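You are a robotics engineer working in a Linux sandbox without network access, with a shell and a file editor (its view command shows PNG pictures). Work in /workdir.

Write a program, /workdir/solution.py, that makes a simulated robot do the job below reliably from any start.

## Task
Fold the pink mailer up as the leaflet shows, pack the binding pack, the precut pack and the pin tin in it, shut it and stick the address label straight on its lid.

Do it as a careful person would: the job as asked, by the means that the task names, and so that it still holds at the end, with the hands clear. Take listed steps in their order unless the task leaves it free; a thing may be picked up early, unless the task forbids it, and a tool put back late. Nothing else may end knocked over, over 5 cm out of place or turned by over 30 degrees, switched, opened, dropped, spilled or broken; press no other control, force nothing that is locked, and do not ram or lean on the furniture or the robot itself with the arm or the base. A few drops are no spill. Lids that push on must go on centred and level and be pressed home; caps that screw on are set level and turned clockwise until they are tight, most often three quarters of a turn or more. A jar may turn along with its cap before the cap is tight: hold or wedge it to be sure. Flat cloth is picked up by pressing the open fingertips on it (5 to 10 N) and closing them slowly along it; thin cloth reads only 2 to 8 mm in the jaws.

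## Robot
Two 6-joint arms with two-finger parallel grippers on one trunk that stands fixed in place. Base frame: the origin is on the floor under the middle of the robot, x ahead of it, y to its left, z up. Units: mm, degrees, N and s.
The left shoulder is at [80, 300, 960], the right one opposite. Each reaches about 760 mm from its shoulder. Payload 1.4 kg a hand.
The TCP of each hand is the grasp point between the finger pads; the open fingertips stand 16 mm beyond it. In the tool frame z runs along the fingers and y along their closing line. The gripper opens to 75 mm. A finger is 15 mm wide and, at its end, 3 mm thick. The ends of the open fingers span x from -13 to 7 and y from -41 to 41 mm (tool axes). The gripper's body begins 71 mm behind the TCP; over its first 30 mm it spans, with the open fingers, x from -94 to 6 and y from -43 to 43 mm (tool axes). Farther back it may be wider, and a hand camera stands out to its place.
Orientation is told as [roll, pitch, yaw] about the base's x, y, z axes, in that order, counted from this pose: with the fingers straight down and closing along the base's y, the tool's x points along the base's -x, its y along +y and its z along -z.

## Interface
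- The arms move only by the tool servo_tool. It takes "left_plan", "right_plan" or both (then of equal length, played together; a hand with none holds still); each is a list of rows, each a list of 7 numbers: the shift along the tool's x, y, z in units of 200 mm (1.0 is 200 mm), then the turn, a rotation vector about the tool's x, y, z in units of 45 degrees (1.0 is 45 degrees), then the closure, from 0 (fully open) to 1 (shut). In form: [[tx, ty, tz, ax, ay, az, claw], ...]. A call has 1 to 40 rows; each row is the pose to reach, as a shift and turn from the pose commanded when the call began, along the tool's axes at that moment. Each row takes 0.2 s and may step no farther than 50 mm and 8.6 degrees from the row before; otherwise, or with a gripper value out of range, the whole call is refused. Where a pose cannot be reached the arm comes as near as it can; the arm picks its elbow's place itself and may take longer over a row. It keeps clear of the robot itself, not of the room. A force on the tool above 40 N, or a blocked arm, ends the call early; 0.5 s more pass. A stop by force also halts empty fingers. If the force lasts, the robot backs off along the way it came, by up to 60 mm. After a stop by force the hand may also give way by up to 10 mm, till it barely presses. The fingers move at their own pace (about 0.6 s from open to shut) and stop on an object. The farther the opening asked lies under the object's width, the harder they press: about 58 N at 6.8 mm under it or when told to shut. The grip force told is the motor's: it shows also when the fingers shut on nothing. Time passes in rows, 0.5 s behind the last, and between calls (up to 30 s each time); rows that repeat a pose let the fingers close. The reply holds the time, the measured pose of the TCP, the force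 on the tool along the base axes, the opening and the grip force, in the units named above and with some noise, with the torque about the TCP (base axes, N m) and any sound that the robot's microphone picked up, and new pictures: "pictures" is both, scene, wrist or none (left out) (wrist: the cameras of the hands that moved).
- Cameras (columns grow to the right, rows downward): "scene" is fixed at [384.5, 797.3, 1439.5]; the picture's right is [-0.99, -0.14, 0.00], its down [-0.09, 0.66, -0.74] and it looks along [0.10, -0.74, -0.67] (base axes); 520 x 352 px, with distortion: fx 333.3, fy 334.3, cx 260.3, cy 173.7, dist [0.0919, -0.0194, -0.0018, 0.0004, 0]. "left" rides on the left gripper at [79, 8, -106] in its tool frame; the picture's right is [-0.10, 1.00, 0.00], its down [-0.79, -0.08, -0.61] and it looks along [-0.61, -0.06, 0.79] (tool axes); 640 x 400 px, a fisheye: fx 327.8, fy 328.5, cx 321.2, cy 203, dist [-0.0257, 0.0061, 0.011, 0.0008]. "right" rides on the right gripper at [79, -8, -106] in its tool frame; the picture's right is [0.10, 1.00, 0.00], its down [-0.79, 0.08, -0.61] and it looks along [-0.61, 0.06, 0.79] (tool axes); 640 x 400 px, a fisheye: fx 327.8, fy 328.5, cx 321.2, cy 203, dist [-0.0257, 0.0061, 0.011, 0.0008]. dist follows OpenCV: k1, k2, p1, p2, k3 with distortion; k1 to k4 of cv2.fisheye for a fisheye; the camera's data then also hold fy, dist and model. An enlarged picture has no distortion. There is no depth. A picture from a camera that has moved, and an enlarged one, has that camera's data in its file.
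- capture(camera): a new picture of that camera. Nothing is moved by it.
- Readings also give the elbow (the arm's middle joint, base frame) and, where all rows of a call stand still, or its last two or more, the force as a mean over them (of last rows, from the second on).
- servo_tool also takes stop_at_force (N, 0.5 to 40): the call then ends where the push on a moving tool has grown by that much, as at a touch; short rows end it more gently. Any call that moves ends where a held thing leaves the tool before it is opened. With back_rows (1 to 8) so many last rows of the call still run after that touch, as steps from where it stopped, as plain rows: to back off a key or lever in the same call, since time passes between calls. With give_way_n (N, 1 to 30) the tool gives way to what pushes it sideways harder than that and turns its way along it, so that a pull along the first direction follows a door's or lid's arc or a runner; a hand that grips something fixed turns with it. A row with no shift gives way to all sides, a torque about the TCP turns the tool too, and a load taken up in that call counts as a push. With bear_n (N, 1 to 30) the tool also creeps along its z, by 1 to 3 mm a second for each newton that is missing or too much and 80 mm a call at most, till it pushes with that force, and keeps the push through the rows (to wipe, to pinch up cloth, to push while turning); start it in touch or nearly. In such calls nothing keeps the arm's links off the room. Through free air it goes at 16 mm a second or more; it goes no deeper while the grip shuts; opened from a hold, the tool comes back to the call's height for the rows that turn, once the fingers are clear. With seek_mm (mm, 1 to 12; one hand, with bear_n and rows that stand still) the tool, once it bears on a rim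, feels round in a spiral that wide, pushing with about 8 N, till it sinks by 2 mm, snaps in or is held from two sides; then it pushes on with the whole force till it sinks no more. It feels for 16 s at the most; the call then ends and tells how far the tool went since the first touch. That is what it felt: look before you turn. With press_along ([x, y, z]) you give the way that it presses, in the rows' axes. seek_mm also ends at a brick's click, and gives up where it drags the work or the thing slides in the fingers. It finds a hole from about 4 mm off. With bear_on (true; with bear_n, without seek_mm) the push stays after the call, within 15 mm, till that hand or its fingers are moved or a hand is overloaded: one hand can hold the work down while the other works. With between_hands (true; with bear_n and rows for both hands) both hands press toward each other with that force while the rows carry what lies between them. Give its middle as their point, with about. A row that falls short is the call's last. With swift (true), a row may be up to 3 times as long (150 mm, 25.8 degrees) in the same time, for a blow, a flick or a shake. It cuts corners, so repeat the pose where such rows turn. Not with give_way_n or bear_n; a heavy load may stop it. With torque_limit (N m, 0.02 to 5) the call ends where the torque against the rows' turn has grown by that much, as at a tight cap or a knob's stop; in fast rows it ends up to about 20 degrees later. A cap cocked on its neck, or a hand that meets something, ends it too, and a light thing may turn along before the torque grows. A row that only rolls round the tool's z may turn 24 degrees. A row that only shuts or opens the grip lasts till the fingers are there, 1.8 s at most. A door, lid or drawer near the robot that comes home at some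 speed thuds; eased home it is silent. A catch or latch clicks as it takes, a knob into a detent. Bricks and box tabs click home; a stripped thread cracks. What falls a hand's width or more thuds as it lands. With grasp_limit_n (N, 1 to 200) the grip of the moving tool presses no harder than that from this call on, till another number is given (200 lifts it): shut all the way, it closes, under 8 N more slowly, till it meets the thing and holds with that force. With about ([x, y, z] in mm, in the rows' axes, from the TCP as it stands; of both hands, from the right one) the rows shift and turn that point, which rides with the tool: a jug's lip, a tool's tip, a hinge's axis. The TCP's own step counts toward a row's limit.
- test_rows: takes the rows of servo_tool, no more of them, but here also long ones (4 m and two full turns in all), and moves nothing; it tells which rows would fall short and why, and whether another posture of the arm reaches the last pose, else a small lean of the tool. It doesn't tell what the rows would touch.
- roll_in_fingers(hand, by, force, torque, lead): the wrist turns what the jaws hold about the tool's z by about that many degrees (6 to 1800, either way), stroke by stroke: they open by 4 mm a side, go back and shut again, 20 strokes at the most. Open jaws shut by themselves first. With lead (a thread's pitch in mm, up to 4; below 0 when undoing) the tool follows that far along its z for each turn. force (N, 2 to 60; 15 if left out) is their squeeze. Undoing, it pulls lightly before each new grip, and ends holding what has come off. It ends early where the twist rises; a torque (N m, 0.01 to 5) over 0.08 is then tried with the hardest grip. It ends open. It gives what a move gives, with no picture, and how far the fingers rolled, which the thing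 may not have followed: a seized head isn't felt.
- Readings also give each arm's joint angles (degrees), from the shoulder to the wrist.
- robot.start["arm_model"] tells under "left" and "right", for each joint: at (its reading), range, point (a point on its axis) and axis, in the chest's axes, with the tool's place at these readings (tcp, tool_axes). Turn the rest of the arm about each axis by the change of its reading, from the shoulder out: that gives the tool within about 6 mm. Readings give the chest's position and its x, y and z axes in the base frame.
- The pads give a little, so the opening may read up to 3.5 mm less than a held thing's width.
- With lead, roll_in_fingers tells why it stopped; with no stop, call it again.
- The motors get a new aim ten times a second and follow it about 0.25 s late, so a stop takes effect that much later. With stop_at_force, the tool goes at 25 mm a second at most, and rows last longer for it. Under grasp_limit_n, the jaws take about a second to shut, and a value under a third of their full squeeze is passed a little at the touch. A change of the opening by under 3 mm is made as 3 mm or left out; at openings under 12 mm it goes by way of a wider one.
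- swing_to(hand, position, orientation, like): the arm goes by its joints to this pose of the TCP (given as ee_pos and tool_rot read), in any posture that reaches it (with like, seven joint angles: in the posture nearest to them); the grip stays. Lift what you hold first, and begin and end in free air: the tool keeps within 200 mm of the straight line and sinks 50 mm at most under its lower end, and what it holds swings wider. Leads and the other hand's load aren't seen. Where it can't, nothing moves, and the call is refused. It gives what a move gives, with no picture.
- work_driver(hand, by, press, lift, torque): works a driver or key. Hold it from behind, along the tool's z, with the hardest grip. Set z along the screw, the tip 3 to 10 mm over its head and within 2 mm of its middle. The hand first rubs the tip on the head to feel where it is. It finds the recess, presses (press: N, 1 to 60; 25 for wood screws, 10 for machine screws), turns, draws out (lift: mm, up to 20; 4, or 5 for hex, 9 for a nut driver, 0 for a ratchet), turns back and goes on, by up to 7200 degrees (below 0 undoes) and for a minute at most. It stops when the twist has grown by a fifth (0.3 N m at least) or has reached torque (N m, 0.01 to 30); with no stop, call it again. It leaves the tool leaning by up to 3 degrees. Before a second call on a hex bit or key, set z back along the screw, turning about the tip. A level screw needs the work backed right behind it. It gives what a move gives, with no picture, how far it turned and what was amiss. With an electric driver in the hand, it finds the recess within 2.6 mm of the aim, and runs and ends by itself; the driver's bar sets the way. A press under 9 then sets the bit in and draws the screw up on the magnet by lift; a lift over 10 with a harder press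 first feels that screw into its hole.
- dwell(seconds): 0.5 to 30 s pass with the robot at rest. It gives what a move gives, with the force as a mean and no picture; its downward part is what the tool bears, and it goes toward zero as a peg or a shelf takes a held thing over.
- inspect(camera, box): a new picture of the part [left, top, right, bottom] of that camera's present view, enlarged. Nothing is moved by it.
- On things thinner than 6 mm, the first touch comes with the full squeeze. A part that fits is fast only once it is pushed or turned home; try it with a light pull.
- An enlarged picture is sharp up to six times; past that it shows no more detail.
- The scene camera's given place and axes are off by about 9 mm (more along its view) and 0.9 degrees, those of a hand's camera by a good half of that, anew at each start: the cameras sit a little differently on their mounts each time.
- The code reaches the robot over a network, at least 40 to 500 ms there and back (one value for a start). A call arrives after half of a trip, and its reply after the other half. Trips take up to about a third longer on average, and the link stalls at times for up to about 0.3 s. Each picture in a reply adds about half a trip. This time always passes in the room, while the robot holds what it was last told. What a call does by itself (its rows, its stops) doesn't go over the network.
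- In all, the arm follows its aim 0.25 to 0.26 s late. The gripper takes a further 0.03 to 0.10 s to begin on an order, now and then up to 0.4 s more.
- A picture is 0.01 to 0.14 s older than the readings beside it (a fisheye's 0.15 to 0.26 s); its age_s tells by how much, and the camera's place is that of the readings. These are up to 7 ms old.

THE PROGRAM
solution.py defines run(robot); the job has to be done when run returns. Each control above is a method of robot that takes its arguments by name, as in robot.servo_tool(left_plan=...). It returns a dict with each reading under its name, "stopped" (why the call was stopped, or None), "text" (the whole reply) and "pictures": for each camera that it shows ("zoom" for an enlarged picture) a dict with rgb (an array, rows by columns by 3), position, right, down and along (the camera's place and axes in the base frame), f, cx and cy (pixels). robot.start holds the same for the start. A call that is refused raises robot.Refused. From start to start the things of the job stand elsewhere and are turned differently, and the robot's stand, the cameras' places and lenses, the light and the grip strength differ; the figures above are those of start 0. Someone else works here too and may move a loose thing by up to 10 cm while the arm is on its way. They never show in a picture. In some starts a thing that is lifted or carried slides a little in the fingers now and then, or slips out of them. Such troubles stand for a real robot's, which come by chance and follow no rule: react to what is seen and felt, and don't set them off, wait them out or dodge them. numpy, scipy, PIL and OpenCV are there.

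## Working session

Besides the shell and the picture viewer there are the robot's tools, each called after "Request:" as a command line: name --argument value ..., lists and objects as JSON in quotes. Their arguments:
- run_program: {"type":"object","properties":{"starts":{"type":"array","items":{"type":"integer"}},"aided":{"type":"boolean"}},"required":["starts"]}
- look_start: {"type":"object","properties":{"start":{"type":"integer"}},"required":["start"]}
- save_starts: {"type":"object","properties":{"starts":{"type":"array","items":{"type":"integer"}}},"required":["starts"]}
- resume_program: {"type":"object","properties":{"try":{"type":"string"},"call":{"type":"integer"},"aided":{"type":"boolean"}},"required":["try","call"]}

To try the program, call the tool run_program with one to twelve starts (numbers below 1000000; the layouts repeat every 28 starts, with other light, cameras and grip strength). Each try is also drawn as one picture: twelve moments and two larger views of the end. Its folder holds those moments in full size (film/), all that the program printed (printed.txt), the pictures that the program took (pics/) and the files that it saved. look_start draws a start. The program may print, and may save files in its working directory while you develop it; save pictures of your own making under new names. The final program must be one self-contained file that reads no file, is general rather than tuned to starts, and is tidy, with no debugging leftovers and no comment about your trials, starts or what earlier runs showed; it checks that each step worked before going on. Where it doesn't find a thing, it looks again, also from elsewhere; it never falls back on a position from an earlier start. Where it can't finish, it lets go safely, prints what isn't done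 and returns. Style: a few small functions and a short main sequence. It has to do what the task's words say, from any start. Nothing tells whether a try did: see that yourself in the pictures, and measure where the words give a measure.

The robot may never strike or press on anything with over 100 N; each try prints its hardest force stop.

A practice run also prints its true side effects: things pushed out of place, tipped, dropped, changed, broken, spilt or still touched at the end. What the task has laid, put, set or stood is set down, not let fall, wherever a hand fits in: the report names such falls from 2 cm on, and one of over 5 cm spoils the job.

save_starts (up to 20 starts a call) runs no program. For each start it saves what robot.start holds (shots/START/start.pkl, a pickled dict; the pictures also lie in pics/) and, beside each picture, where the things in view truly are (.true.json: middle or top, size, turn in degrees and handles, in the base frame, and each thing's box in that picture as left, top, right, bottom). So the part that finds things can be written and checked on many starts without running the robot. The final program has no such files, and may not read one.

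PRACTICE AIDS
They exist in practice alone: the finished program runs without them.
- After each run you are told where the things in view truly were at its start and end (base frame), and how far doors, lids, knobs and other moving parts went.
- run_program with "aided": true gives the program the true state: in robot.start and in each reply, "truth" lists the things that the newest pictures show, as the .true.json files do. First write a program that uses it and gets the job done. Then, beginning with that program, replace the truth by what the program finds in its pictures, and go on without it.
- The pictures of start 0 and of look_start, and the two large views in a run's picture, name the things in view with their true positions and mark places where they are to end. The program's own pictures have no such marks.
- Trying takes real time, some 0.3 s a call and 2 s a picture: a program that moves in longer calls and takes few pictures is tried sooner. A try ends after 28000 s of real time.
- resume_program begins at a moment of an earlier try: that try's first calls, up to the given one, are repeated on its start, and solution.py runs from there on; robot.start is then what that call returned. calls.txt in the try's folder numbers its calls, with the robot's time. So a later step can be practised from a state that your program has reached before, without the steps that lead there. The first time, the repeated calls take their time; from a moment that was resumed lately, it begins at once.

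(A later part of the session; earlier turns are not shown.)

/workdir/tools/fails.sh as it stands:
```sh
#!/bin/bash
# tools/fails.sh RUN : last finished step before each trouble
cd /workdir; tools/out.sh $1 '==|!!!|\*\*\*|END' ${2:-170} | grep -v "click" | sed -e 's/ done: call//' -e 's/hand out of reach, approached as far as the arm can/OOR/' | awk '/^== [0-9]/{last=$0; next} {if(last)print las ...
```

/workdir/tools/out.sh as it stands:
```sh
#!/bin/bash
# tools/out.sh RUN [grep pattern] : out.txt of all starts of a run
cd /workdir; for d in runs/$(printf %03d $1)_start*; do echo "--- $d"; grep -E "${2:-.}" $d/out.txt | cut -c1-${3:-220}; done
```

Request:
run_program --starts '[31,36,54,46,50,52,33,38,40,43,45,47]' --aided true

```text
start 31: the program ran to its end; ended at 2008 s after 990 calls; force stops 0; side effects: none; picture: runs/077_start31/film.png
truly, at the start (base frame, mm): pink mailer middle [418.0, 45.0, 741.0], turned -67.0 degrees; binding pack middle [386.0, -327.0, 748.0], turned -99.0 degrees; pink mailer inside top [422.0, 47.0, 742.0], turned -67.0 degrees; precut pack middle [388.0, 339.0, 748.0], turned -50.0 degrees; pin tin middle [493.0, 286.0, 748.0], turned -81.0 degrees; address label middle [609.0, -232.0, 815.0], turned -79.0 degrees; pink mailer left wall top middle [357.0, 191.0, 741.0], turned to 0.0 degrees (shut 90.0, open 0.0); pink mailer left outer wall middle [370.0, 160.0, 741.0], turned to -0.0 degrees (shut 90.0, open 0.0); pink mailer left inner wall middle [344.0, 221.0, 741.0], turned to 0.0 degrees (shut 90.0, open 0.0); pink mailer left front ear middle [292.0, 119.0, 741.0], turned to -0.0 degrees (shut 90.0, open 0.0); pink mailer left back ear middle [454.0, 187.0, 741.0], turned to 0.0 degrees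 (shut 90.0, open 0.0); pink mailer right front ear middle [382.0, -97.0, 741.0], turned to -0.0 degrees (shut 90.0, open 0.0); pink mailer front wall middle [336.0, 10.0, 741.0], turned to 0.0 degrees (shut 90.0, open 0.0); pink mailer back wall middle [501.0, 80.0, 741.0], turned to -0.0 degrees (shut 90.0, open 0.0); pink mailer left lid wing middle [541.0, 215.0, 741.0], turned to 0.0 degrees (shut 90.0, open 0.0); pink mailer right outer wall middle [466.0, -70.0, 741.0], turned to -0.0 degrees (shut 90.0, open 0.0)
truly, at the end (base frame, mm): address label middle [440.0, -55.0, 802.0], turned -73.0 degrees; cone pin middle [410.0, -575.0, 784.0], turned -90.0 degrees; cone pin middle [455.0, -575.0, 784.0], turned -90.0 degrees
truly, parts that move: pink mailer left wall top turns from 90 (shut) to 0 (open) degrees: 0 at the start, -14 to 103.7 on the way, 88.6 at the end; pink mailer left outer wall turns from 90 (shut) to 0 (open) degrees: -0 at the start, -9.1 to 90.4 on the way, 89.6 at the end; pink mailer left inner wall turns from 90 (shut) to 0 (open) degrees: 0 at the start, -14.3 to 106.7 on the way, 90.7 at the end; pink mailer left front ear turns from 90 (shut) to 0 (open) degrees: -0 at the start, -2.7 to 149.3 on the way, 89.5 at the end; pink mailer left back ear turns from 90 (shut) to 0 (open) degrees: 0 at the start, -79.8 to 142.9 on the way, 89.5 at the end; pink mailer right front ear turns from 90 (shut) to 0 (open) degrees: -0 at the start, -1.4 to 146.8 on the way, 89.5 at the end; pink mailer front wall turns from 90 (shut) to 0 (open) degrees: 0 at the start, 0 to 138.7 on the way, 89.3 at the end; pink mailer back wall turns from 90 (shut) to 0 (open) degrees: -0 at the start, -1.1 to 142.9 on the way, 91.1 at the end

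start 36: the program ran to its end; ended at 1683 s after 918 calls; force stops 0; side effects: none; picture: runs/077_start36/film.png
truly, at the start (base frame, mm): pink mailer middle [487.0, 9.0, 741.0], turned 42.0 degrees; binding pack middle [484.0, -243.0, 748.0], turned 89.0 degrees; pink mailer inside top [484.0, 12.0, 742.0], turned 42.0 degrees; precut pack middle [506.0, 271.0, 748.0], turned -34.0 degrees; pin tin middle [510.0, 362.0, 748.0], turned 30.0 degrees; address label middle [612.0, -223.0, 815.0], turned -60.0 degrees; cone pin middle [460.0, -525.0, 784.0], turned -90.0 degrees; cone pin middle [505.0, -525.0, 784.0], turned -90.0 degrees; cone pin middle [550.0, -525.0, 784.0], turned -90.0 degrees; thread guide middle [535.0, -428.0, 753.0], turned -180.0 degrees; square mast middle [600.0, -525.0, 834.0], turned -90.0 degrees; pink mailer tuck flap middle [311.0, 205.0, 741.0], turned to -0.0 degrees (shut 90.0, open 0.0); pink mailer left inner wall middle [345.0, -118.0, 741.0], turned to 0.0 degrees (shut 90.0, open 0.0); cone stand base middle [541.0, -710.0, 764.0], turned -90.0 degrees; pink mailer right lid wing middle [447.0, 215.0, 741.0], turned to 0.0 degrees (shut 90.0, open 0.0); pink mailer left front ear middle [458.0, -134.0, 741.0], turned to -0.0 degrees (shut 90.0, open 0.0)
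truly, at the end (base frame, mm): pink mailer middle [428.0, -66.0, 741.0], turned -77.0 degrees; binding pack middle [434.0, -72.0, 750.0], turned -167.0 degrees; pink mailer inside top [432.0, -65.0, 742.0], turned -77.0 degrees; precut pack middle [418.0, -21.0, 750.0], turned -168.0 degrees; pin tin middle [441.0, -115.0, 750.0], turned 14.0 degrees; address label middle [612.0, -223.0, 815.0], turned -60.0 degrees; cone pin middle [460.0, -525.0, 784.0], turned -90.0 degrees
truly, parts that move: pink mailer tuck flap turns from 90 (shut) to 0 (open) degrees: -0 at the start, -0.5 to 127.5 on the way, 88.5 at the end; pink mailer left inner wall turns from 90 (shut) to 0 (open) degrees: 0 at the start, -12.4 to 108.2 on the way, 90.2 at the end; pink mailer right lid wing turns from 90 (shut) to 0 (open) degrees: 0 at the start, 0 to 153.3 on the way, 91.7 at the end; pink mailer left front ear turns from 90 (shut) to 0 (open) degrees: -0 at the start, -2.5 to 148.3 on the way, 89.5 at the end; pink mailer left wall top turns from 90 (shut) to 0 (open) degrees: 0 at the start, -12.1 to 103.4 on the way, 90.1 at the end; pink mailer lid turns from 90 (shut) to 0 (open) degrees: -0 at the start, -86.1 to 91.1 on the way, 91.1 at the end; pink mailer left lid wing turns from 90 (shut) to 0 (open) degrees: 0 at the start, 0 to 157.1 on the way, 93.6 at the end; pink mailer back wall turns from 90 (shut) to 0 (open) degrees: -0 at the start, -1 to 143 on the way, 90.9 at the end

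start 54: the program ran to its end; ended at 1894 s after 1005 calls; force stops 0; side effects: none; picture: runs/077_start54/film.png
truly, at the start (base frame, mm): pink mailer middle [325.0, 30.0, 741.0], turned -82.0 degrees; binding pack middle [300.0, -320.0, 748.0], turned -119.0 degrees; pink mailer inside top [329.0, 31.0, 742.0], turned -82.0 degrees; precut pack middle [403.0, 320.0, 748.0], turned -30.0 degrees; pin tin middle [500.0, 272.0, 748.0], turned 75.0 degrees; address label middle [511.0, -244.0, 815.0], turned -81.0 degrees; pink mailer right outer wall middle [343.0, -93.0, 741.0], turned to -0.0 degrees (shut 90.0, open 0.0); pink mailer right wall top middle [348.0, -126.0, 741.0], turned to 0.0 degrees (shut 90.0, open 0.0); pink mailer left wall top middle [302.0, 186.0, 741.0], turned to 0.0 degrees (shut 90.0, open 0.0); pink mailer left back ear middle [395.0, 159.0, 741.0], turned to 0.0 degrees (shut 90.0, open 0.0); pink mailer left outer wall middle [307.0, 153.0, 741.0], turned to -0.0 degrees (shut 90.0, open 0.0); pink mailer right front ear middle [255.0, -98.0, 741.0], turned to -0.0 degrees (shut 90.0, open 0.0); pink mailer right inner wall middle [353.0, -158.0, 741.0], turned to 0.0 degrees (shut 90.0, open 0.0); pink mailer left inner wall middle [298.0, 219.0, 741.0], turned to 0.0 degrees (shut 90.0, open 0.0); pink mailer right back ear middle [429.0, -73.0, 741.0], turned to 0.0 degrees (shut 90.0, open 0.0); pink mailer left lid wing middle [487.0, 163.0, 741.0], turned to 0.0 degrees (shut 90.0, open 0.0)
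truly, at the end (base frame, mm): address label middle [429.0, -52.0, 802.0], turned -75.0 degrees; cone pin middle [360.0, -525.0, 784.0], turned -90.0 degrees; cone pin middle [405.0, -525.0, 784.0], turned -90.0 degrees; cone pin middle [450.0, -525.0, 784.0], turned -90.0 degrees
truly, parts that move: pink mailer right outer wall turns from 90 (shut) to 0 (open) degrees: -0 at the start, -0 to 90.4 on the way, 89.6 at the end; pink mailer right wall top turns from 90 (shut) to 0 (open) degrees: 0 at the start, 0 to 104.1 on the way, 87.5 at the end; pink mailer left wall top turns from 90 (shut) to 0 (open) degrees: 0 at the start, -13.9 to 103.7 on the way, 88.5 at the end; pink mailer left back ear turns from 90 (shut) to 0 (open) degrees: 0 at the start, -80.1 to 142.6 on the way, 89.5 at the end; pink mailer left outer wall turns from 90 (shut) to 0 (open) degrees: -0 at the start, -8.7 to 90.4 on the way, 89.6 at the end; pink mailer right front ear turns from 90 (shut) to 0 (open) degrees: -0 at the start, -1.2 to 147.6 on the way, 89.5 at the end; pink mailer right inner wall turns from 90 (shut) to 0 (open) degrees: 0 at the start, 0 to 105.1 on the way, 91.8 at the end; pink mailer left inner wall turns from 90 (shut) to 0 (open) degrees: 0 at the start, -14.3 to 107.1 on the way, 90.8 at the end

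start 46: the program ran to its end; ended at 1842 s after 971 calls; force stops 0; side effects: none; picture: runs/077_start46/film.png
truly, at the start (base frame, mm): pink mailer middle [417.0, -24.0, 741.0], turned -108.0 degrees; binding pack middle [514.0, -300.0, 748.0], turned 110.0 degrees; pink mailer inside top [421.0, -25.0, 742.0], turned -108.0 degrees; precut pack middle [312.0, 255.0, 748.0], turned 119.0 degrees; pin tin middle [404.0, 249.0, 748.0], turned -178.0 degrees; address label middle [615.0, -317.0, 815.0], turned -85.0 degrees; cone pin middle [410.0, -625.0, 784.0], turned -90.0 degrees; pink mailer left front ear middle [369.0, 114.0, 741.0], turned to -0.0 degrees (shut 90.0, open 0.0); cone pin middle [455.0, -625.0, 784.0], turned -90.0 degrees; pink mailer front wall middle [332.0, 3.0, 741.0], turned to 0.0 degrees (shut 90.0, open 0.0); pink mailer left outer wall middle [455.0, 95.0, 741.0], turned to -0.0 degrees (shut 90.0, open 0.0); pink mailer left wall top middle [465.0, 127.0, 741.0], turned to 0.0 degrees (shut 90.0, open 0.0); cone pin middle [500.0, -625.0, 784.0], turned -90.0 degrees; thread guide middle [485.0, -528.0, 753.0], turned -180.0 degrees; pink mailer left inner wall middle [475.0, 158.0, 741.0], turned to 0.0 degrees (shut 90.0, open 0.0); square mast middle [550.0, -625.0, 834.0], turned -90.0 degrees
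truly, at the end (base frame, mm): pink mailer middle [419.0, -62.0, 741.0], turned -77.0 degrees; address label middle [419.0, -63.0, 802.0], turned -77.0 degrees; cone pin middle [410.0, -625.0, 784.0], turned -90.0 degrees
truly, parts that move: pink mailer left front ear turns from 90 (shut) to 0 (open) degrees: -0 at the start, -0.6 to 145.2 on the way, 89.5 at the end; pink mailer front wall turns from 90 (shut) to 0 (open) degrees: 0 at the start, 0 to 137.3 on the way, 89.3 at the end; pink mailer left outer wall turns from 90 (shut) to 0 (open) degrees: -0 at the start, -7.1 to 90.4 on the way, 89.6 at the end; pink mailer left wall top turns from 90 (shut) to 0 (open) degrees: 0 at the start, -11.4 to 103.3 on the way, 88.5 at the end; pink mailer left inner wall turns from 90 (shut) to 0 (open) degrees: 0 at the start, -11.7 to 108.1 on the way, 90.9 at the end; pink mailer right inner wall turns from 90 (shut) to 0 (open) degrees: 0 at the start, 0 to 107.8 on the way, 91.7 at the end; pink mailer right wall top turns from 90 (shut) to 0 (open) degrees: 0 at the start, 0 to 104.1 on the way, 87.6 at the end; pink mailer back wall turns from 90 (shut) to 0 (open) degrees: -0 at the start, -0.7 to 166.8 on the way, 91.1 at the end

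start 50: the program ran to its end; ended at 1870 s after 1008 calls; force stops 0; side effects: none; picture: runs/077_start50/film.png
truly, at the start (base frame, mm): pink mailer middle [410.0, 107.0, 741.0], turned -94.0 degrees; binding pack middle [388.0, -349.0, 748.0], turned -93.0 degrees; pink mailer inside top [414.0, 107.0, 742.0], turned -94.0 degrees; precut pack middle [647.0, 327.0, 748.0], turned -62.0 degrees; pin tin middle [411.0, 309.0, 750.0], turned -84.0 degrees; address label middle [641.0, -188.0, 815.0], turned -118.0 degrees; pink mailer front wall middle [321.0, 113.0, 741.0], turned to 0.0 degrees (shut 90.0, open 0.0); cone pin middle [460.0, -575.0, 784.0], turned -90.0 degrees; pink mailer left front ear middle [331.0, 230.0, 741.0], turned to -0.0 degrees (shut 90.0, open 0.0); pink mailer right front ear middle [314.0, -3.0, 741.0], turned to -0.0 degrees (shut 90.0, open 0.0); pink mailer left outer wall middle [419.0, 231.0, 741.0], turned to -0.0 degrees (shut 90.0, open 0.0); cone pin middle [505.0, -575.0, 784.0], turned -90.0 degrees; pink mailer left wall top middle [422.0, 264.0, 741.0], turned to -0.0 degrees (shut 90.0, open 0.0); pink mailer right outer wall middle [401.0, -17.0, 741.0], turned to -0.0 degrees (shut 90.0, open 0.0); thread guide middle [535.0, -478.0, 753.0], turned -180.0 degrees; pink mailer back wall middle [500.0, 101.0, 741.0], turned to -0.0 degrees (shut 90.0, open 0.0)
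truly, at the end (base frame, mm): address label middle [441.0, -60.0, 802.0], turned -74.0 degrees; cone pin middle [460.0, -575.0, 784.0], turned -90.0 degrees
truly, parts that move: pink mailer front wall turns from 90 (shut) to 0 (open) degrees: 0 at the start, 0 to 137.9 on the way, 89.3 at the end; pink mailer left front ear turns from 90 (shut) to 0 (open) degrees: -0 at the start, -1.5 to 148.9 on the way, 89.5 at the end; pink mailer right front ear turns from 90 (shut) to 0 (open) degrees: -0 at the start, -1.5 to 147.6 on the way, 89.5 at the end; pink mailer left outer wall turns from 90 (shut) to 0 (open) degrees: -0 at the start, -7.7 to 90.4 on the way, 89.6 at the end; pink mailer left wall top turns from 90 (shut) to 0 (open) degrees: -0 at the start, -11.2 to 103.6 on the way, 88.4 at the end; pink mailer right outer wall turns from 90 (shut) to 0 (open) degrees: -0 at the start, -0 to 90.4 on the way, 89.6 at the end; pink mailer back wall turns from 90 (shut) to 0 (open) degrees: -0 at the start, -0.8 to 142 on the way, 91.1 at the end; pink mailer right inner wall turns from 90 (shut) to 0 (open) degrees: 0 at the start, 0 to 105.7 on the way, 91.6 at the end

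start 52: the program ran to its end; ended at 1895 s after 986 calls; force stops 0; side effects: none; picture: runs/077_start52/film.png
truly, at the start (base frame, mm): pink mailer middle [418.0, -95.0, 741.0], turned -96.0 degrees; binding pack middle [470.0, -377.0, 748.0], turned 119.0 degrees; pink mailer inside top [422.0, -96.0, 742.0], turned -96.0 degrees; precut pack middle [350.0, 247.0, 748.0], turned -153.0 degrees; pin tin middle [545.0, 120.0, 748.0], turned 16.0 degrees; address label middle [575.0, -387.0, 815.0], turned -123.0 degrees; pink mailer right front ear middle [319.0, -203.0, 741.0], turned to -0.0 degrees (shut 90.0, open 0.0); pink mailer left front ear middle [342.0, 30.0, 741.0], turned to -0.0 degrees (shut 90.0, open 0.0); pink mailer right outer wall middle [406.0, -219.0, 741.0], turned to -0.0 degrees (shut 90.0, open 0.0); pink mailer right wall top middle [403.0, -252.0, 741.0], turned to 0.0 degrees (shut 90.0, open 0.0); pink mailer right inner wall middle [399.0, -285.0, 741.0], turned to 0.0 degrees (shut 90.0, open 0.0); pink mailer front wall middle [329.0, -87.0, 741.0], turned to 0.0 degrees (shut 90.0, open 0.0); pink mailer left wall top middle [433.0, 62.0, 741.0], turned to 0.0 degrees (shut 90.0, open 0.0); pink mailer left inner wall middle [436.0, 94.0, 741.0], turned to 0.0 degrees (shut 90.0, open 0.0); pink mailer left outer wall middle [430.0, 29.0, 741.0], turned to -0.0 degrees (shut 90.0, open 0.0); pink mailer right back ear middle [494.0, -220.0, 741.0], turned to 0.0 degrees (shut 90.0, open 0.0)
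truly, at the end (base frame, mm): address label middle [427.0, -60.0, 802.0], turned -79.0 degrees; cone pin middle [410.0, -675.0, 784.0], turned -90.0 degrees
truly, parts that move: pink mailer right front ear turns from 90 (shut) to 0 (open) degrees: -0 at the start, -0.9 to 143.9 on the way, 89.5 at the end; pink mailer left front ear turns from 90 (shut) to 0 (open) degrees: -0 at the start, -0.7 to 147.2 on the way, 89.5 at the end; pink mailer right outer wall turns from 90 (shut) to 0 (open) degrees: -0 at the start, -0 to 90.4 on the way, 89.6 at the end; pink mailer right wall top turns from 90 (shut) to 0 (open) degrees: 0 at the start, 0 to 104.1 on the way, 88.2 at the end; pink mailer right inner wall turns from 90 (shut) to 0 (open) degrees: 0 at the start, 0 to 105.7 on the way, 91.2 at the end; pink mailer front wall turns from 90 (shut) to 0 (open) degrees: 0 at the start, 0 to 137.4 on the way, 89.3 at the end; pink mailer left wall top turns from 90 (shut) to 0 (open) degrees: 0 at the start, -9.5 to 102.3 on the way, 89.2 at the end; pink mailer left inner wall turns from 90 (shut) to 0 (open) degrees: 0 at the start, -9.8 to 108 on the way, 90.2 at the end

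start 33: the program ran to its end; ended at 1903 s after 968 calls; force stops 0; side effects: none; picture: runs/077_start33/film.png
truly, at the start (base frame, mm): pink mailer middle [442.0, -127.0, 741.0], turned -95.0 degrees; binding pack middle [499.0, -459.0, 748.0], turned 156.0 degrees; pink mailer inside top [446.0, -128.0, 742.0], turned -95.0 degrees; precut pack middle [550.0, 180.0, 748.0], turned -150.0 degrees; pin tin middle [643.0, 91.0, 748.0], turned 71.0 degrees; address label middle [668.0, -369.0, 815.0], turned -89.0 degrees; pink mailer right front ear middle [344.0, -235.0, 741.0], turned to -0.0 degrees (shut 90.0, open 0.0); pink mailer front wall middle [353.0, -119.0, 741.0], turned to 0.0 degrees (shut 90.0, open 0.0); pink mailer right outer wall middle [431.0, -251.0, 741.0], turned to -0.0 degrees (shut 90.0, open 0.0); pink mailer right wall top middle [428.0, -284.0, 741.0], turned to 0.0 degrees (shut 90.0, open 0.0); pink mailer right inner wall middle [425.0, -317.0, 741.0], turned to 0.0 degrees (shut 90.0, open 0.0); pink mailer right back ear middle [519.0, -252.0, 741.0], turned to 0.0 degrees (shut 90.0, open 0.0); pink mailer left front ear middle [365.0, -3.0, 741.0], turned to -0.0 degrees (shut 90.0, open 0.0); pink mailer back wall middle [531.0, -135.0, 741.0], turned to -0.0 degrees (shut 90.0, open 0.0); pink mailer left outer wall middle [454.0, -3.0, 741.0], turned to -0.0 degrees (shut 90.0, open 0.0); pink mailer left wall top middle [457.0, 30.0, 741.0], turned to 0.0 degrees (shut 90.0, open 0.0)
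truly, at the end (base frame, mm): address label middle [441.0, -77.0, 802.0], turned -78.0 degrees
truly, parts that move: pink mailer right front ear turns from 90 (shut) to 0 (open) degrees: -0 at the start, -0.2 to 146.5 on the way, 89.5 at the end; pink mailer front wall turns from 90 (shut) to 0 (open) degrees: 0 at the start, 0 to 136.1 on the way, 89.4 at the end; pink mailer right outer wall turns from 90 (shut) to 0 (open) degrees: -0 at the start, -0 to 90.4 on the way, 89.6 at the end; pink mailer right wall top turns from 90 (shut) to 0 (open) degrees: 0 at the start, 0 to 104.1 on the way, 87.6 at the end; pink mailer right inner wall turns from 90 (shut) to 0 (open) degrees: 0 at the start, 0 to 105.9 on the way, 91.7 at the end; pink mailer right back ear turns from 90 (shut) to 0 (open) degrees: 0 at the start, -81 to 142.4 on the way, 89.5 at the end; pink mailer left front ear turns from 90 (shut) to 0 (open) degrees: -0 at the start, -0.5 to 149.7 on the way, 89.5 at the end; pink mailer back wall turns from 90 (shut) to 0 (open) degrees: -0 at the start, -0.7 to 148 on the way, 91 at the end

start 38: the program ran to its end; ended at 2282 s after 1034 calls; force stops 0; side effects: none; picture: runs/077_start38/film.png
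truly, at the start (base frame, mm): pink mailer middle [383.0, -60.0, 741.0], turned -122.0 degrees; binding pack middle [276.0, -255.0, 750.0], turned 96.0 degrees; pink mailer inside top [387.0, -62.0, 742.0], turned -122.0 degrees; precut pack middle [306.0, 237.0, 748.0], turned -13.0 degrees; pin tin middle [412.0, 251.0, 748.0], turned 76.0 degrees; address label middle [492.0, -374.0, 815.0], turned -116.0 degrees; pink mailer right outer wall middle [318.0, -166.0, 741.0], turned to -0.0 degrees (shut 90.0, open 0.0); pink mailer right wall top middle [301.0, -194.0, 741.0], turned to -0.0 degrees (shut 90.0, open 0.0); pink mailer right inner wall middle [283.0, -222.0, 741.0], turned to -0.0 degrees (shut 90.0, open 0.0); pink mailer right front ear middle [247.0, -113.0, 741.0], turned to -0.0 degrees (shut 90.0, open 0.0); pink mailer right back ear middle [397.0, -205.0, 741.0], turned to 0.0 degrees (shut 90.0, open 0.0); pink mailer front wall middle [308.0, -13.0, 741.0], turned to 0.0 degrees (shut 90.0, open 0.0); pink mailer left front ear middle [370.0, 86.0, 741.0], turned to -0.0 degrees (shut 90.0, open 0.0); pink mailer back wall middle [460.0, -107.0, 741.0], turned to -0.0 degrees (shut 90.0, open 0.0); pink mailer right lid wing middle [479.0, -246.0, 741.0], turned to 0.0 degrees (shut 90.0, open 0.0); pink mailer left outer wall middle [449.0, 46.0, 741.0], turned to -0.0 degrees (shut 90.0, open 0.0)
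truly, at the end (base frame, mm): pink mailer middle [438.0, -51.0, 741.0], turned -77.0 degrees; address label middle [436.0, -55.0, 802.0], turned -76.0 degrees; cone pin middle [410.0, -625.0, 784.0], turned -90.0 degrees; cone pin middle [455.0, -625.0, 784.0], turned -90.0 degrees
truly, parts that move: pink mailer right outer wall turns from 90 (shut) to 0 (open) degrees: -0 at the start, -0 to 90.4 on the way, 89.6 at the end; pink mailer right wall top turns from 90 (shut) to 0 (open) degrees: -0 at the start, -0 to 104.1 on the way, 87.6 at the end; pink mailer right inner wall turns from 90 (shut) to 0 (open) degrees: -0 at the start, -0 to 106.6 on the way, 91.7 at the end; pink mailer right front ear turns from 90 (shut) to 0 (open) degrees: -0 at the start, -1.5 to 148 on the way, 89.5 at the end; pink mailer right back ear turns from 90 (shut) to 0 (open) degrees: 0 at the start, -79 to 143.3 on the way, 89.5 at the end; pink mailer front wall turns from 90 (shut) to 0 (open) degrees: 0 at the start, 0 to 137.8 on the way, 89.4 at the end; pink mailer left front ear turns from 90 (shut) to 0 (open) degrees: -0 at the start, -1.3 to 147.9 on the way, 89.5 at the end; pink mailer back wall turns from 90 (shut) to 0 (open) degrees: -0 at the start, -2.3 to 163 on the way, 91 at the end

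start 40: the program ran to its end; ended at 2074 s after 999 calls; force stops 0; side effects: none; picture: runs/077_start40/film.png
truly, at the start (base frame, mm): pink mailer middle [424.0, 82.0, 741.0], turned -65.0 degrees; binding pack middle [395.0, -293.0, 748.0], turned 133.0 degrees; pink mailer inside top [428.0, 84.0, 742.0], turned -65.0 degrees; precut pack middle [433.0, 389.0, 748.0], turned -154.0 degrees; pin tin middle [606.0, 345.0, 748.0], turned 151.0 degrees; address label middle [552.0, -227.0, 815.0], turned -129.0 degrees; pink mailer left inner wall middle [345.0, 256.0, 741.0], turned to 0.0 degrees (shut 90.0, open 0.0); pink mailer left wall top middle [359.0, 226.0, 741.0], turned to 0.0 degrees (shut 90.0, open 0.0); pink mailer left outer wall middle [372.0, 196.0, 741.0], turned to -0.0 degrees (shut 90.0, open 0.0); pink mailer left back ear middle [456.0, 225.0, 741.0], turned to 0.0 degrees (shut 90.0, open 0.0); pink mailer left front ear middle [296.0, 152.0, 741.0], turned to -0.0 degrees (shut 90.0, open 0.0); pink mailer right front ear middle [393.0, -61.0, 741.0], turned to -0.0 degrees (shut 90.0, open 0.0); pink mailer front wall middle [343.0, 45.0, 741.0], turned to 0.0 degrees (shut 90.0, open 0.0); pink mailer left lid wing middle [542.0, 255.0, 741.0], turned to 0.0 degrees (shut 90.0, open 0.0); pink mailer back wall middle [506.0, 120.0, 741.0], turned to -0.0 degrees (shut 90.0, open 0.0); pink mailer right outer wall middle [476.0, -31.0, 741.0], turned to -0.0 degrees (shut 90.0, open 0.0)
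truly, at the end (base frame, mm): pink mailer middle [446.0, -37.0, 741.0], turned -74.0 degrees; address label middle [449.0, -42.0, 802.0], turned -74.0 degrees; cone pin middle [460.0, -575.0, 784.0], turned -90.0 degrees
truly, parts that move: pink mailer left inner wall turns from 90 (shut) to 0 (open) degrees: 0 at the start, -17.3 to 106.1 on the way, 90.5 at the end; pink mailer left wall top turns from 90 (shut) to 0 (open) degrees: 0 at the start, -14.2 to 101.7 on the way, 88.9 at the end; pink mailer left outer wall turns from 90 (shut) to 0 (open) degrees: -0 at the start, -8.7 to 90.4 on the way, 89.6 at the end; pink mailer left back ear turns from 90 (shut) to 0 (open) degrees: 0 at the start, -80.4 to 139.6 on the way, 89.5 at the end; pink mailer left front ear turns from 90 (shut) to 0 (open) degrees: -0 at the start, -1.9 to 145.8 on the way, 89.9 at the end; pink mailer right front ear turns from 90 (shut) to 0 (open) degrees: -0 at the start, -1.4 to 147.8 on the way, 89.5 at the end; pink mailer front wall turns from 90 (shut) to 0 (open) degrees: 0 at the start, 0 to 138 on the way, 89.4 at the end; pink mailer left lid wing turns from 90 (shut) to 0 (open) degrees: 0 at the start, 0 to 161.2 on the way, 96.5 at the end

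start 43: the program ran to its end; ended at 1817 s after 975 calls; force stops 0; side effects: none; picture: runs/077_start43/film.png
truly, at the start (base frame, mm): pink mailer middle [451.0, -2.0, 741.0], turned -79.0 degrees; binding pack middle [588.0, -312.0, 748.0], turned -131.0 degrees; pink mailer inside top [455.0, -1.0, 742.0], turned -79.0 degrees; precut pack middle [455.0, 288.0, 748.0], turned -24.0 degrees; pin tin middle [690.0, 262.0, 748.0], turned 166.0 degrees; address label middle [687.0, -320.0, 815.0], turned -77.0 degrees; pink mailer left front ear middle [343.0, 97.0, 741.0], turned to -0.0 degrees (shut 90.0, open 0.0); pink mailer front wall middle [363.0, -18.0, 741.0], turned to 0.0 degrees (shut 90.0, open 0.0); pink mailer left outer wall middle [428.0, 120.0, 741.0], turned to -0.0 degrees (shut 90.0, open 0.0); pink mailer left wall top middle [422.0, 153.0, 741.0], turned to 0.0 degrees (shut 90.0, open 0.0); pink mailer left inner wall middle [416.0, 185.0, 741.0], turned to 0.0 degrees (shut 90.0, open 0.0); cone pin middle [510.0, -625.0, 784.0], turned -90.0 degrees; pink mailer right front ear middle [386.0, -133.0, 741.0], turned to -0.0 degrees (shut 90.0, open 0.0); pink mailer left back ear middle [516.0, 129.0, 741.0], turned to 0.0 degrees (shut 90.0, open 0.0); cone pin middle [555.0, -625.0, 784.0], turned -90.0 degrees; pink mailer back wall middle [539.0, 14.0, 741.0], turned to -0.0 degrees (shut 90.0, open 0.0)
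truly, at the end (base frame, mm): pink mailer middle [448.0, -20.0, 741.0], turned -81.0 degrees; address label middle [443.0, -19.0, 802.0], turned -80.0 degrees
truly, parts that move: pink mailer left front ear turns from 90 (shut) to 0 (open) degrees: -0 at the start, -2.3 to 147.9 on the way, 89.5 at the end; pink mailer front wall turns from 90 (shut) to 0 (open) degrees: 0 at the start, 0 to 138.5 on the way, 89.3 at the end; pink mailer left outer wall turns from 90 (shut) to 0 (open) degrees: -0 at the start, -7.2 to 90.4 on the way, 89.6 at the end; pink mailer left wall top turns from 90 (shut) to 0 (open) degrees: 0 at the start, -10.4 to 103.5 on the way, 89.5 at the end; pink mailer left inner wall turns from 90 (shut) to 0 (open) degrees: 0 at the start, -10.7 to 107.5 on the way, 90 at the end; pink mailer right front ear turns from 90 (shut) to 0 (open) degrees: -0 at the start, -1.5 to 151.1 on the way, 89.5 at the end; pink mailer left back ear turns from 90 (shut) to 0 (open) degrees: 0 at the start, -79.2 to 143.6 on the way, 89.5 at the end; pink mailer back wall turns from 90 (shut) to 0 (open) degrees: -0 at the start, -0.8 to 149.2 on the way, 91.1 at the end

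start 45: the program ran to its end; ended at 1942 s after 995 calls; force stops 0; side effects: none; picture: runs/077_start45/film.png
truly, at the start (base frame, mm): pink mailer middle [456.0, 154.0, 741.0], turned -102.0 degrees; binding pack middle [488.0, -304.0, 748.0], turned 107.0 degrees; pink mailer inside top [460.0, 153.0, 742.0], turned -102.0 degrees; precut pack middle [680.0, 254.0, 750.0], turned -51.0 degrees; pin tin middle [621.0, 365.0, 748.0], turned 104.0 degrees; address label middle [702.0, -218.0, 815.0], turned -57.0 degrees; pink mailer front wall middle [369.0, 173.0, 741.0], turned to 0.0 degrees (shut 90.0, open 0.0); pink mailer right inner wall middle [415.0, -32.0, 741.0], turned to 0.0 degrees (shut 90.0, open 0.0); pink mailer left front ear middle [395.0, 287.0, 741.0], turned to -0.0 degrees (shut 90.0, open 0.0); pink mailer right wall top middle [422.0, 0.0, 741.0], turned to 0.0 degrees (shut 90.0, open 0.0); pink mailer right front ear middle [345.0, 59.0, 741.0], turned to -0.0 degrees (shut 90.0, open 0.0); pink mailer right outer wall middle [429.0, 32.0, 741.0], turned to -0.0 degrees (shut 90.0, open 0.0); pink mailer left outer wall middle [482.0, 276.0, 741.0], turned to -0.0 degrees (shut 90.0, open 0.0); pink mailer left wall top middle [489.0, 308.0, 741.0], turned to 0.0 degrees (shut 90.0, open 0.0); pink mailer left inner wall middle [496.0, 340.0, 741.0], turned to 0.0 degrees (shut 90.0, open 0.0); pink mailer right back ear middle [517.0, 21.0, 741.0], turned to 0.0 degrees (shut 90.0, open 0.0)
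truly, at the end (base frame, mm): pink mailer middle [447.0, -91.0, 741.0], turned -79.0 degrees; address label middle [441.0, -91.0, 802.0], turned -78.0 degrees
truly, parts that move: pink mailer front wall turns from 90 (shut) to 0 (open) degrees: 0 at the start, 0 to 137.8 on the way, 89.4 at the end; pink mailer right inner wall turns from 90 (shut) to 0 (open) degrees: 0 at the start, 0 to 105.8 on the way, 91.6 at the end; pink mailer left front ear turns from 90 (shut) to 0 (open) degrees: -0 at the start, -2.3 to 149.6 on the way, 90.1 at the end; pink mailer right wall top turns from 90 (shut) to 0 (open) degrees: 0 at the start, 0 to 104.1 on the way, 87.8 at the end; pink mailer right front ear turns from 90 (shut) to 0 (open) degrees: -0 at the start, -1.3 to 149 on the way, 89.5 at the end; pink mailer right outer wall turns from 90 (shut) to 0 (open) degrees: -0 at the start, -0 to 90.4 on the way, 89.6 at the end; pink mailer left outer wall turns from 90 (shut) to 0 (open) degrees: -0 at the start, -9.2 to 90.4 on the way, 89.6 at the end; pink mailer left wall top turns from 90 (shut) to 0 (open) degrees: 0 at the start, -14.8 to 103.7 on the way, 88.5 at the end

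start 47: the program ran to its end; ended at 2164 s after 1105 calls; force stops 0; side effects: none; picture: runs/077_start47/film.png
truly, at the start (base frame, mm): pink mailer middle [411.0, 90.0, 741.0], turned -89.0 degrees; binding pack middle [485.0, -310.0, 748.0], turned 176.0 degrees; pink mailer inside top [415.0, 90.0, 742.0], turned -89.0 degrees; precut pack middle [427.0, 412.0, 748.0], turned -58.0 degrees; pin tin middle [625.0, 305.0, 748.0], turned 48.0 degrees; address label middle [595.0, -123.0, 815.0], turned -109.0 degrees; pink mailer left front ear middle [321.0, 205.0, 741.0], turned to -0.0 degrees (shut 90.0, open 0.0); pink mailer right front ear middle [324.0, -28.0, 741.0], turned to -0.0 degrees (shut 90.0, open 0.0); pink mailer left wall top middle [409.0, 248.0, 741.0], turned to 0.0 degrees (shut 90.0, open 0.0); pink mailer left outer wall middle [409.0, 214.0, 741.0], turned to -0.0 degrees (shut 90.0, open 0.0); pink mailer right wall top middle [413.0, -68.0, 741.0], turned to 0.0 degrees (shut 90.0, open 0.0); pink mailer right inner wall middle [413.0, -101.0, 741.0], turned to 0.0 degrees (shut 90.0, open 0.0); pink mailer left inner wall middle [408.0, 280.0, 741.0], turned to 0.0 degrees (shut 90.0, open 0.0); pink mailer right outer wall middle [412.0, -35.0, 741.0], turned to -0.0 degrees (shut 90.0, open 0.0); pink mailer front wall middle [321.0, 89.0, 741.0], turned to 0.0 degrees (shut 90.0, open 0.0); pink mailer left back ear middle [497.0, 208.0, 741.0], turned to 0.0 degrees (shut 90.0, open 0.0)
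truly, at the end (base frame, mm): address label middle [410.0, -58.0, 802.0], turned -81.0 degrees
truly, parts that move: pink mailer left front ear turns from 90 (shut) to 0 (open) degrees: -0 at the start, -0.6 to 149 on the way, 90.1 at the end; pink mailer right front ear turns from 90 (shut) to 0 (open) degrees: -0 at the start, -0.5 to 148.1 on the way, 89.5 at the end; pink mailer left wall top turns from 90 (shut) to 0 (open) degrees: 0 at the start, -13.8 to 103.6 on the way, 89.3 at the end; pink mailer left outer wall turns from 90 (shut) to 0 (open) degrees: -0 at the start, -8.2 to 90.4 on the way, 89.6 at the end; pink mailer right wall top turns from 90 (shut) to 0 (open) degrees: 0 at the start, 0 to 104.1 on the way, 87.9 at the end; pink mailer right inner wall turns from 90 (shut) to 0 (open) degrees: 0 at the start, 0 to 107.1 on the way, 91.5 at the end; pink mailer left inner wall turns from 90 (shut) to 0 (open) degrees: 0 at the start, -14.2 to 106.9 on the way, 90.1 at the end; pink mailer right outer wall turns from 90 (shut) to 0 (open) degrees: -0 at the start, -0 to 90.4 on the way, 89.6 at the end
```

```bash
cd /workdir && tools/fails.sh 77 200 | head -80; sed -n '/== 15 /,$p' runs/077_start36/out.txt | cut -c1-220 | head -120
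```

```text
--- runs/077_start31
== 3 move the pin tin aside 167 t=383 cpu=23 mem=214
   [176] !!! the precut pack is not between the fingers ['move_aside:1519', 'park:1511', 'pick:1457']
== 19 check lid and label 981 t=1996 cpu=57 mem=214
[990] peek END true [440 -50 741 -73   0] off [-5.6 -5.  -1.4] lw=93 lid=91 tuck=89 rw=101
--- runs/077_start33
== 11 pack the precut pack 689 t=1340 cpu=39 mem=214
   [690] !!! the left hand cannot reach its work ['fold_tuck:2040', 'hold_lid:2002', 'take_hold:1638', 'approach:1621', 'travel:456', 'move:418', 'move:517', 'motor_pose:414']
== 19 check lid and label 961 t=1894 cpu=50 mem=214
[968] peek END true [441 -74 741 -78   0] off [11.4 -6.5 -0.7] lw=89 lid=91 tuck=89 rw=90
--- runs/077_start36
== 15 fold the left wing 787 t=1454 cpu=44 mem=214
   [851] !!! the lid stands at 84 degrees ['shut:2093']
   [881] !!! the lid stands at 84 degrees ['shut:2093']
   [912] !!! the lid stands at 84 degrees ['shut:2093']
== FAILED in shut the lid at call 918: Failed('shut failed 3 times') ['attempt:2270']
--- runs/077_start38
== 5 raise the front wall 362 t=805 cpu=28 mem=215
   [450] !!! the back crease stands at 85 degrees ['fold_back:1817', 'check:1673']
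== 19 check lid and label 1027 t=2271 cpu=47 mem=215
[1034] peek END true [438 -51 741 -77   0] off [-5.2 -5.8 -0.3] rw=91 lid=91 lw=92 tuck=88
--- runs/077_start40
== 19 check lid and label 992 t=2064 cpu=63 mem=213
[999] peek END true [446 -37 741 -74   0] off [-11.8  -4.2  -0.8] lw=96 lid=91 tuck=88 rw=90
--- runs/077_start43
== 19 check lid and label 968 t=1809 cpu=52 mem=213
[975] peek END true [448 -20 741 -81   0] off [-6.5 -1.1 -0.9] lw=89 lid=91 tuck=89 rw=91
--- runs/077_start45
== 19 check lid and label 986 t=1931 cpu=55 mem=214
[995] peek END true [447 -91 741 -79   0] off [ 2.3 10.   1.1] rw=90 lid=91 lw=93 tuck=89
--- runs/077_start46
== 19 check lid and label 964 t=1834 cpu=47 mem=214
[971] peek END true [419 -62 741 -77   0] off [12.1  7.6  1.1] lw=92 lid=91 rw=90 tuck=89
--- runs/077_start47
== 18 press the label down 1012 t=1937 cpu=72 mem=214
   [1029] !!! the label is not seen on the lid ['check_label:2228']
   [1064] !!! the label is not seen on the lid ['check_label:2228']
   [1099] !!! the label is not seen on the lid ['check_label:2228']
== FAILED in check lid and label at call 1105: Failed('check_label failed 3 times') ['attempt:2270']
--- runs/077_start50
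== 8 build the right wall 607 t=1141 cpu=42 mem=213
   [626] !!! the binding pack is not between the fingers ['stow:1986', 'pick:1457']
== 19 check lid and label 1001 t=1863 cpu=66 mem=213
[1008] peek END true [439 -56 741 -75   0] off [ -5.1 -12.1  -2.3] lw=93 lid=91(87) tuck=89 rw=92
--- runs/077_start52
== 19 check lid and label 979 t=1887 cpu=52 mem=212
[986] peek END true [426 -57 741 -78   0] off [3.5 4.4 0.4] rw=90 lw=89 lid=91 tuck=89
--- runs/077_start54
== 19 check lid and label 996 t=1884 cpu=67 mem=214
[1005] peek END true [427 -49 741 -75   0] off [1.4 7.8 0.2] lw=91 rw=91 lid=91(87) tuck=89
== 15 fold the left wing done: call 787 t=1454 cpu=44 mem=214
[794] look 228/0.96 true [427 -66 741 -77   0] off [ 4.9 -3.3 -0.7] tuck=69 rw=92 lid=-7 lw=94
[799] look 174/0.74 true [427 -66 741 -77   0] off [ 4.5 -4.1 -0.8] tuck=69 rw=92 lid=-7 lw=94
[810] look 147/0.87 true [427 -66 741 -77   0] off [ 6.4 -3.9 -0.8] tuck=69 rw=92 lid=-7 lw=94
[833] peek hook_lid true [427 -66 741 -77   0] off [ 6.4 -3.9 -0.8] tuck=124(70) rw=92 lid=70(45) lw=94
[851] look 97/0.99 true [428 -66 741 -77   0] off [ 4.3 -4.1 -0.4] tuck=89 rw=92 lid=91(84) lw=94
   [851] !!! the lid stands at 84 degrees ['shut:2093']
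[858] look 103/0.85 true [428 -66 741 -77   0] off [ 4.4 -4.1 -0.4] tuck=89(93) rw=92 lid=91(84) lw=94
[861] look 95/0.98 true [428 -66 741 -77   0] off [ 4.3 -4.2 -0.5] tuck=89(93) rw=92 lid=91(84) lw=94
[867] look 152/0.84 true [428 -66 741 -77   0] off [ 5.1 -5.  -0.3] tuck=89 rw=92 lid=91(85) lw=94
[881] look 94/0.99 true [428 -66 741 -77   0] off [ 4.4 -4.  -0.4] tuck=89 rw=92 lid=91(84) lw=94
   [881] !!! the lid stands at 84 degrees ['shut:2093']
[890] look 104/0.82 true [428 -66 741 -77   0] off [ 4.4 -4.1 -0.5] tuck=89(93) rw=92 lid=91(84) lw=94
[893] look 96/0.99 true [428 -66 741 -77   0] off [ 4.5 -4.2 -0.4] tuck=89(93) rw=92 lid=91(84) lw=94
[899] look 152/0.85 true [428 -66 741 -77   0] off [ 4.9 -4.9 -0.4] tuck=89 rw=92 lid=91(86) lw=94
[912] look 91/0.99 true [428 -66 741 -77   0] off [ 4.5 -4.  -0.4] tuck=88 rw=92 lid=91(84) lw=94
   [912] !!! the lid stands at 84 degrees ['shut:2093']
== FAILED in shut the lid at call 918: Failed('shut failed 3 times') ['attempt:2270']
```

```bash
cd /workdir && cat final/m_lid.py
```

```text
# ---------------------------------------------------------------- packing

def misplaced(rig, name):
    stage = STAGES[name]
    return stage.ease(rig, rig.box.M) < min(0.6 * stage.ease(rig, rig.places[name]), 0.5)


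def place_box(rig):
    """Has the open box stand free where it can be packed."""
    look(rig)
    if misplaced(rig, 'packing'):
        hold_wall(rig.left, rig.places['packing'])
    release(rig.left)


def lies_in_box(hand, pack):
    views = approach(hand, lifted(slot(pack), 100), hand.gap)
    inside = apply(hand.rig.box.M, level(np.arange(-84, 85, 2), np.arange(-54, 55, 2), 16))
    return max(view.plan(pack.shows(view), inside).mean() for view in views) > 0.03


def stow(rig, pack):
    """Puts a pack into its slot in the box."""
    hand = rig.hand(pack.side)
    place_box(rig)
    hand.other.rest()
    if pack.T is None:
        if lies_in_box(hand, pack):
            return
        find_pack(rig, pack)
    if packing_ease(rig, pack, pack.T) < 0.2:
        park(rig, pack, rig.box.points())
        hand.other.rest()
    grasp = max(grasps(pack.across, [pack.rake]), key=lambda G: grasp_ease(hand, pack, pack.T, G))
    pick(hand, pack, grasp)
    approach(hand, lifted(slot(pack), 95), 0, 45)
    put(hand, pack, grasp, rig.box.M @ slot(pack) @ inv(grasp), lifted)
    if not lies_in_box(hand, pack):
        raise Failed(f'the {pack.name} is not in the box')


# ---------------------------------------------------------------- the lid

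def hold_lid(rig, lid, stage):
    """Has the left hand hold the lid, across its flat wing, at this angle, with the box where a stage needs it."""
    left, box = rig.left, rig.box
    if not left.hold:
        rig.right.rest()
        if box.angles['lid'] < -20:
            place_box(rig)
        take_hold(left, 'lid', lambda angles: lid_clamp(angles['lid']), 40, 90)
    left.move(*[box.M @ lid_clamp(angle) for angle in sweep(box.angles['lid'], lid, 8)], step=15, hold=1)
    left.grip = lid_clamp(lid)
    box.expect({'lid': lid}, 4)
    if misplaced(rig, stage):
        rig.right.rest()
        carry(left, rig.places[stage])
    left.reach(box.M @ left.grip, 3)


def wrap_flap(hand, name, peak):
    """Pushes a flap of the lid round with one finger, and pinches it over against the other."""
    rig, box, holder = hand.rig, hand.rig.box, hand.other
    approach(hand, *flap_entry(name, box.angles)[0])
    angles, held = box.angles, inv(holder.pose()) @ box.M
    hand.move(*[(box.M @ T, gap) for T, gap in flap_entry(name, angles)], step=20)
    box.expect({name: 45}, 25)
    stops = [flap_stop(name, angles, a, np.interp(a, (peak - 35, peak - 5), (26, 0))) for a in sweep(angles[name], peak, 15)]
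    hand.steer(stops, lambda: holder.pose() @ held, limit=5, within=5)
    note_peak(rig)
    rig.wait(30)
    leave = [(box.M @ T, gap) for T, gap, _ in (flap_stop(name, angles, share * peak) for share in (0.86, 0.7, 0.52))]
    hand.move(*leave, (backed(leave[-1][0], 45), 74), step=15)
    box.expect({name: 0.6 * peak}, 8)
    box.expect({'lid': angles['lid']}, 4)
    look(rig, hand)


def fold_flap(hand, name, wanted):
    box, peak = hand.rig.box, wanted / 0.6
    for _ in range(4):
        if box.angles[name] < wanted - 6:
            wrap_flap(hand, name, peak)
            peak = min(peak + np.clip((wanted - box.angles[name]) / 0.6, 5, 15), 175)
    check(box, name, wanted - 8, 115)


def fold_tuck(rig):
    hold_lid(rig, 15, 'packing')
    fold_flap(rig.right, 'tuck', 70)


def fold_right_wing(rig):
    hold_lid(rig, -8, 'packing')
    fold_flap(rig.right, 'right wing', 92)


def fold_left_wing(rig):
    look(rig)
    take_hold(rig.right, 'tuck', lambda angles: tuck_clamp(angles['lid'], angles['tuck']), 40, 55)
    release(rig.left)
    fold_flap(rig.left, 'left wing', 92)


def hook_lid(rig):
    """Pinches the tuck in against the lid, and leads it down behind the front wall, while the left hand holds the box."""
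    left, right, box = rig.left, rig.right, rig.box
    off = bear_on_wall(left, CLEAR_OF_WING, 8)
    T, gap, _ = hook_stop(box.angles['lid'], box.angles['tuck'], 18, 6)
    approach(right, backed(T, 25), gap)
    lid, tuck = box.angles['lid'], box.angles['tuck']
    T, gap, _ = hook_stop(lid, tuck, 18, 6)
    right.move((box.M @ T, gap), step=15, hold=1)
    pinched = np.clip(52, lid, lid + 22)
    stops = [hook_stop(lid + (pinched - lid) * t * t, tuck + (119 - tuck) * min(1.3 * t, 1), 18 - 22 * t)
             for t in (0.25, 0.45, 0.62, 0.8, 1)]
    stops += [hook_stop(angle, 119, np.interp(angle, (40, 65), (-4, 0))) for angle in sweep(pinched, 72, 9)[1:]]
    box.expect({'lid': 45}, 25)
    right.steer(stops, box.M, limit=3, within=3, step=8)
    note_peak(rig)
    left.move(*off, step=10)


def shut(rig):
    right, box = rig.right, rig.box
    rig.left.rest()
    release(right)
    box.expect({'lid': box.angles['lid']}, 8)
    look(rig, right)
    if box.angles['lid'] < 70:
        hook_lid(rig)
    else:
        approach(right, lifted(lid_press(73)[0], 20), 40)
    pad, T = finger(-27), box.M @ lid_press(90)[0]
    right.steer([lid_press(angle) for angle in (73, 75, 78, 83, 90)], box.M, limit=3, within=3, point=pad, step=8)
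    for force in (4, 8, 14):
        right.move(right.loaded(T, -force * UP, pad), hold=2)
    right.move(T, lifted(T, 90), step=15)
    box.expect({'lid': 90, 'tuck': 90}, 4)
    rig.wait(10)
    if not is_shut(rig):
        raise Failed(f"the lid stands at {box.angles['lid']:.0f} degrees")


def is_shut(rig):
    rig.rest()
    rig.box.expect({'lid': rig.box.angles['lid']}, 8)
    look(rig)
    return 85 < rig.box.angles['lid'] < 98
```

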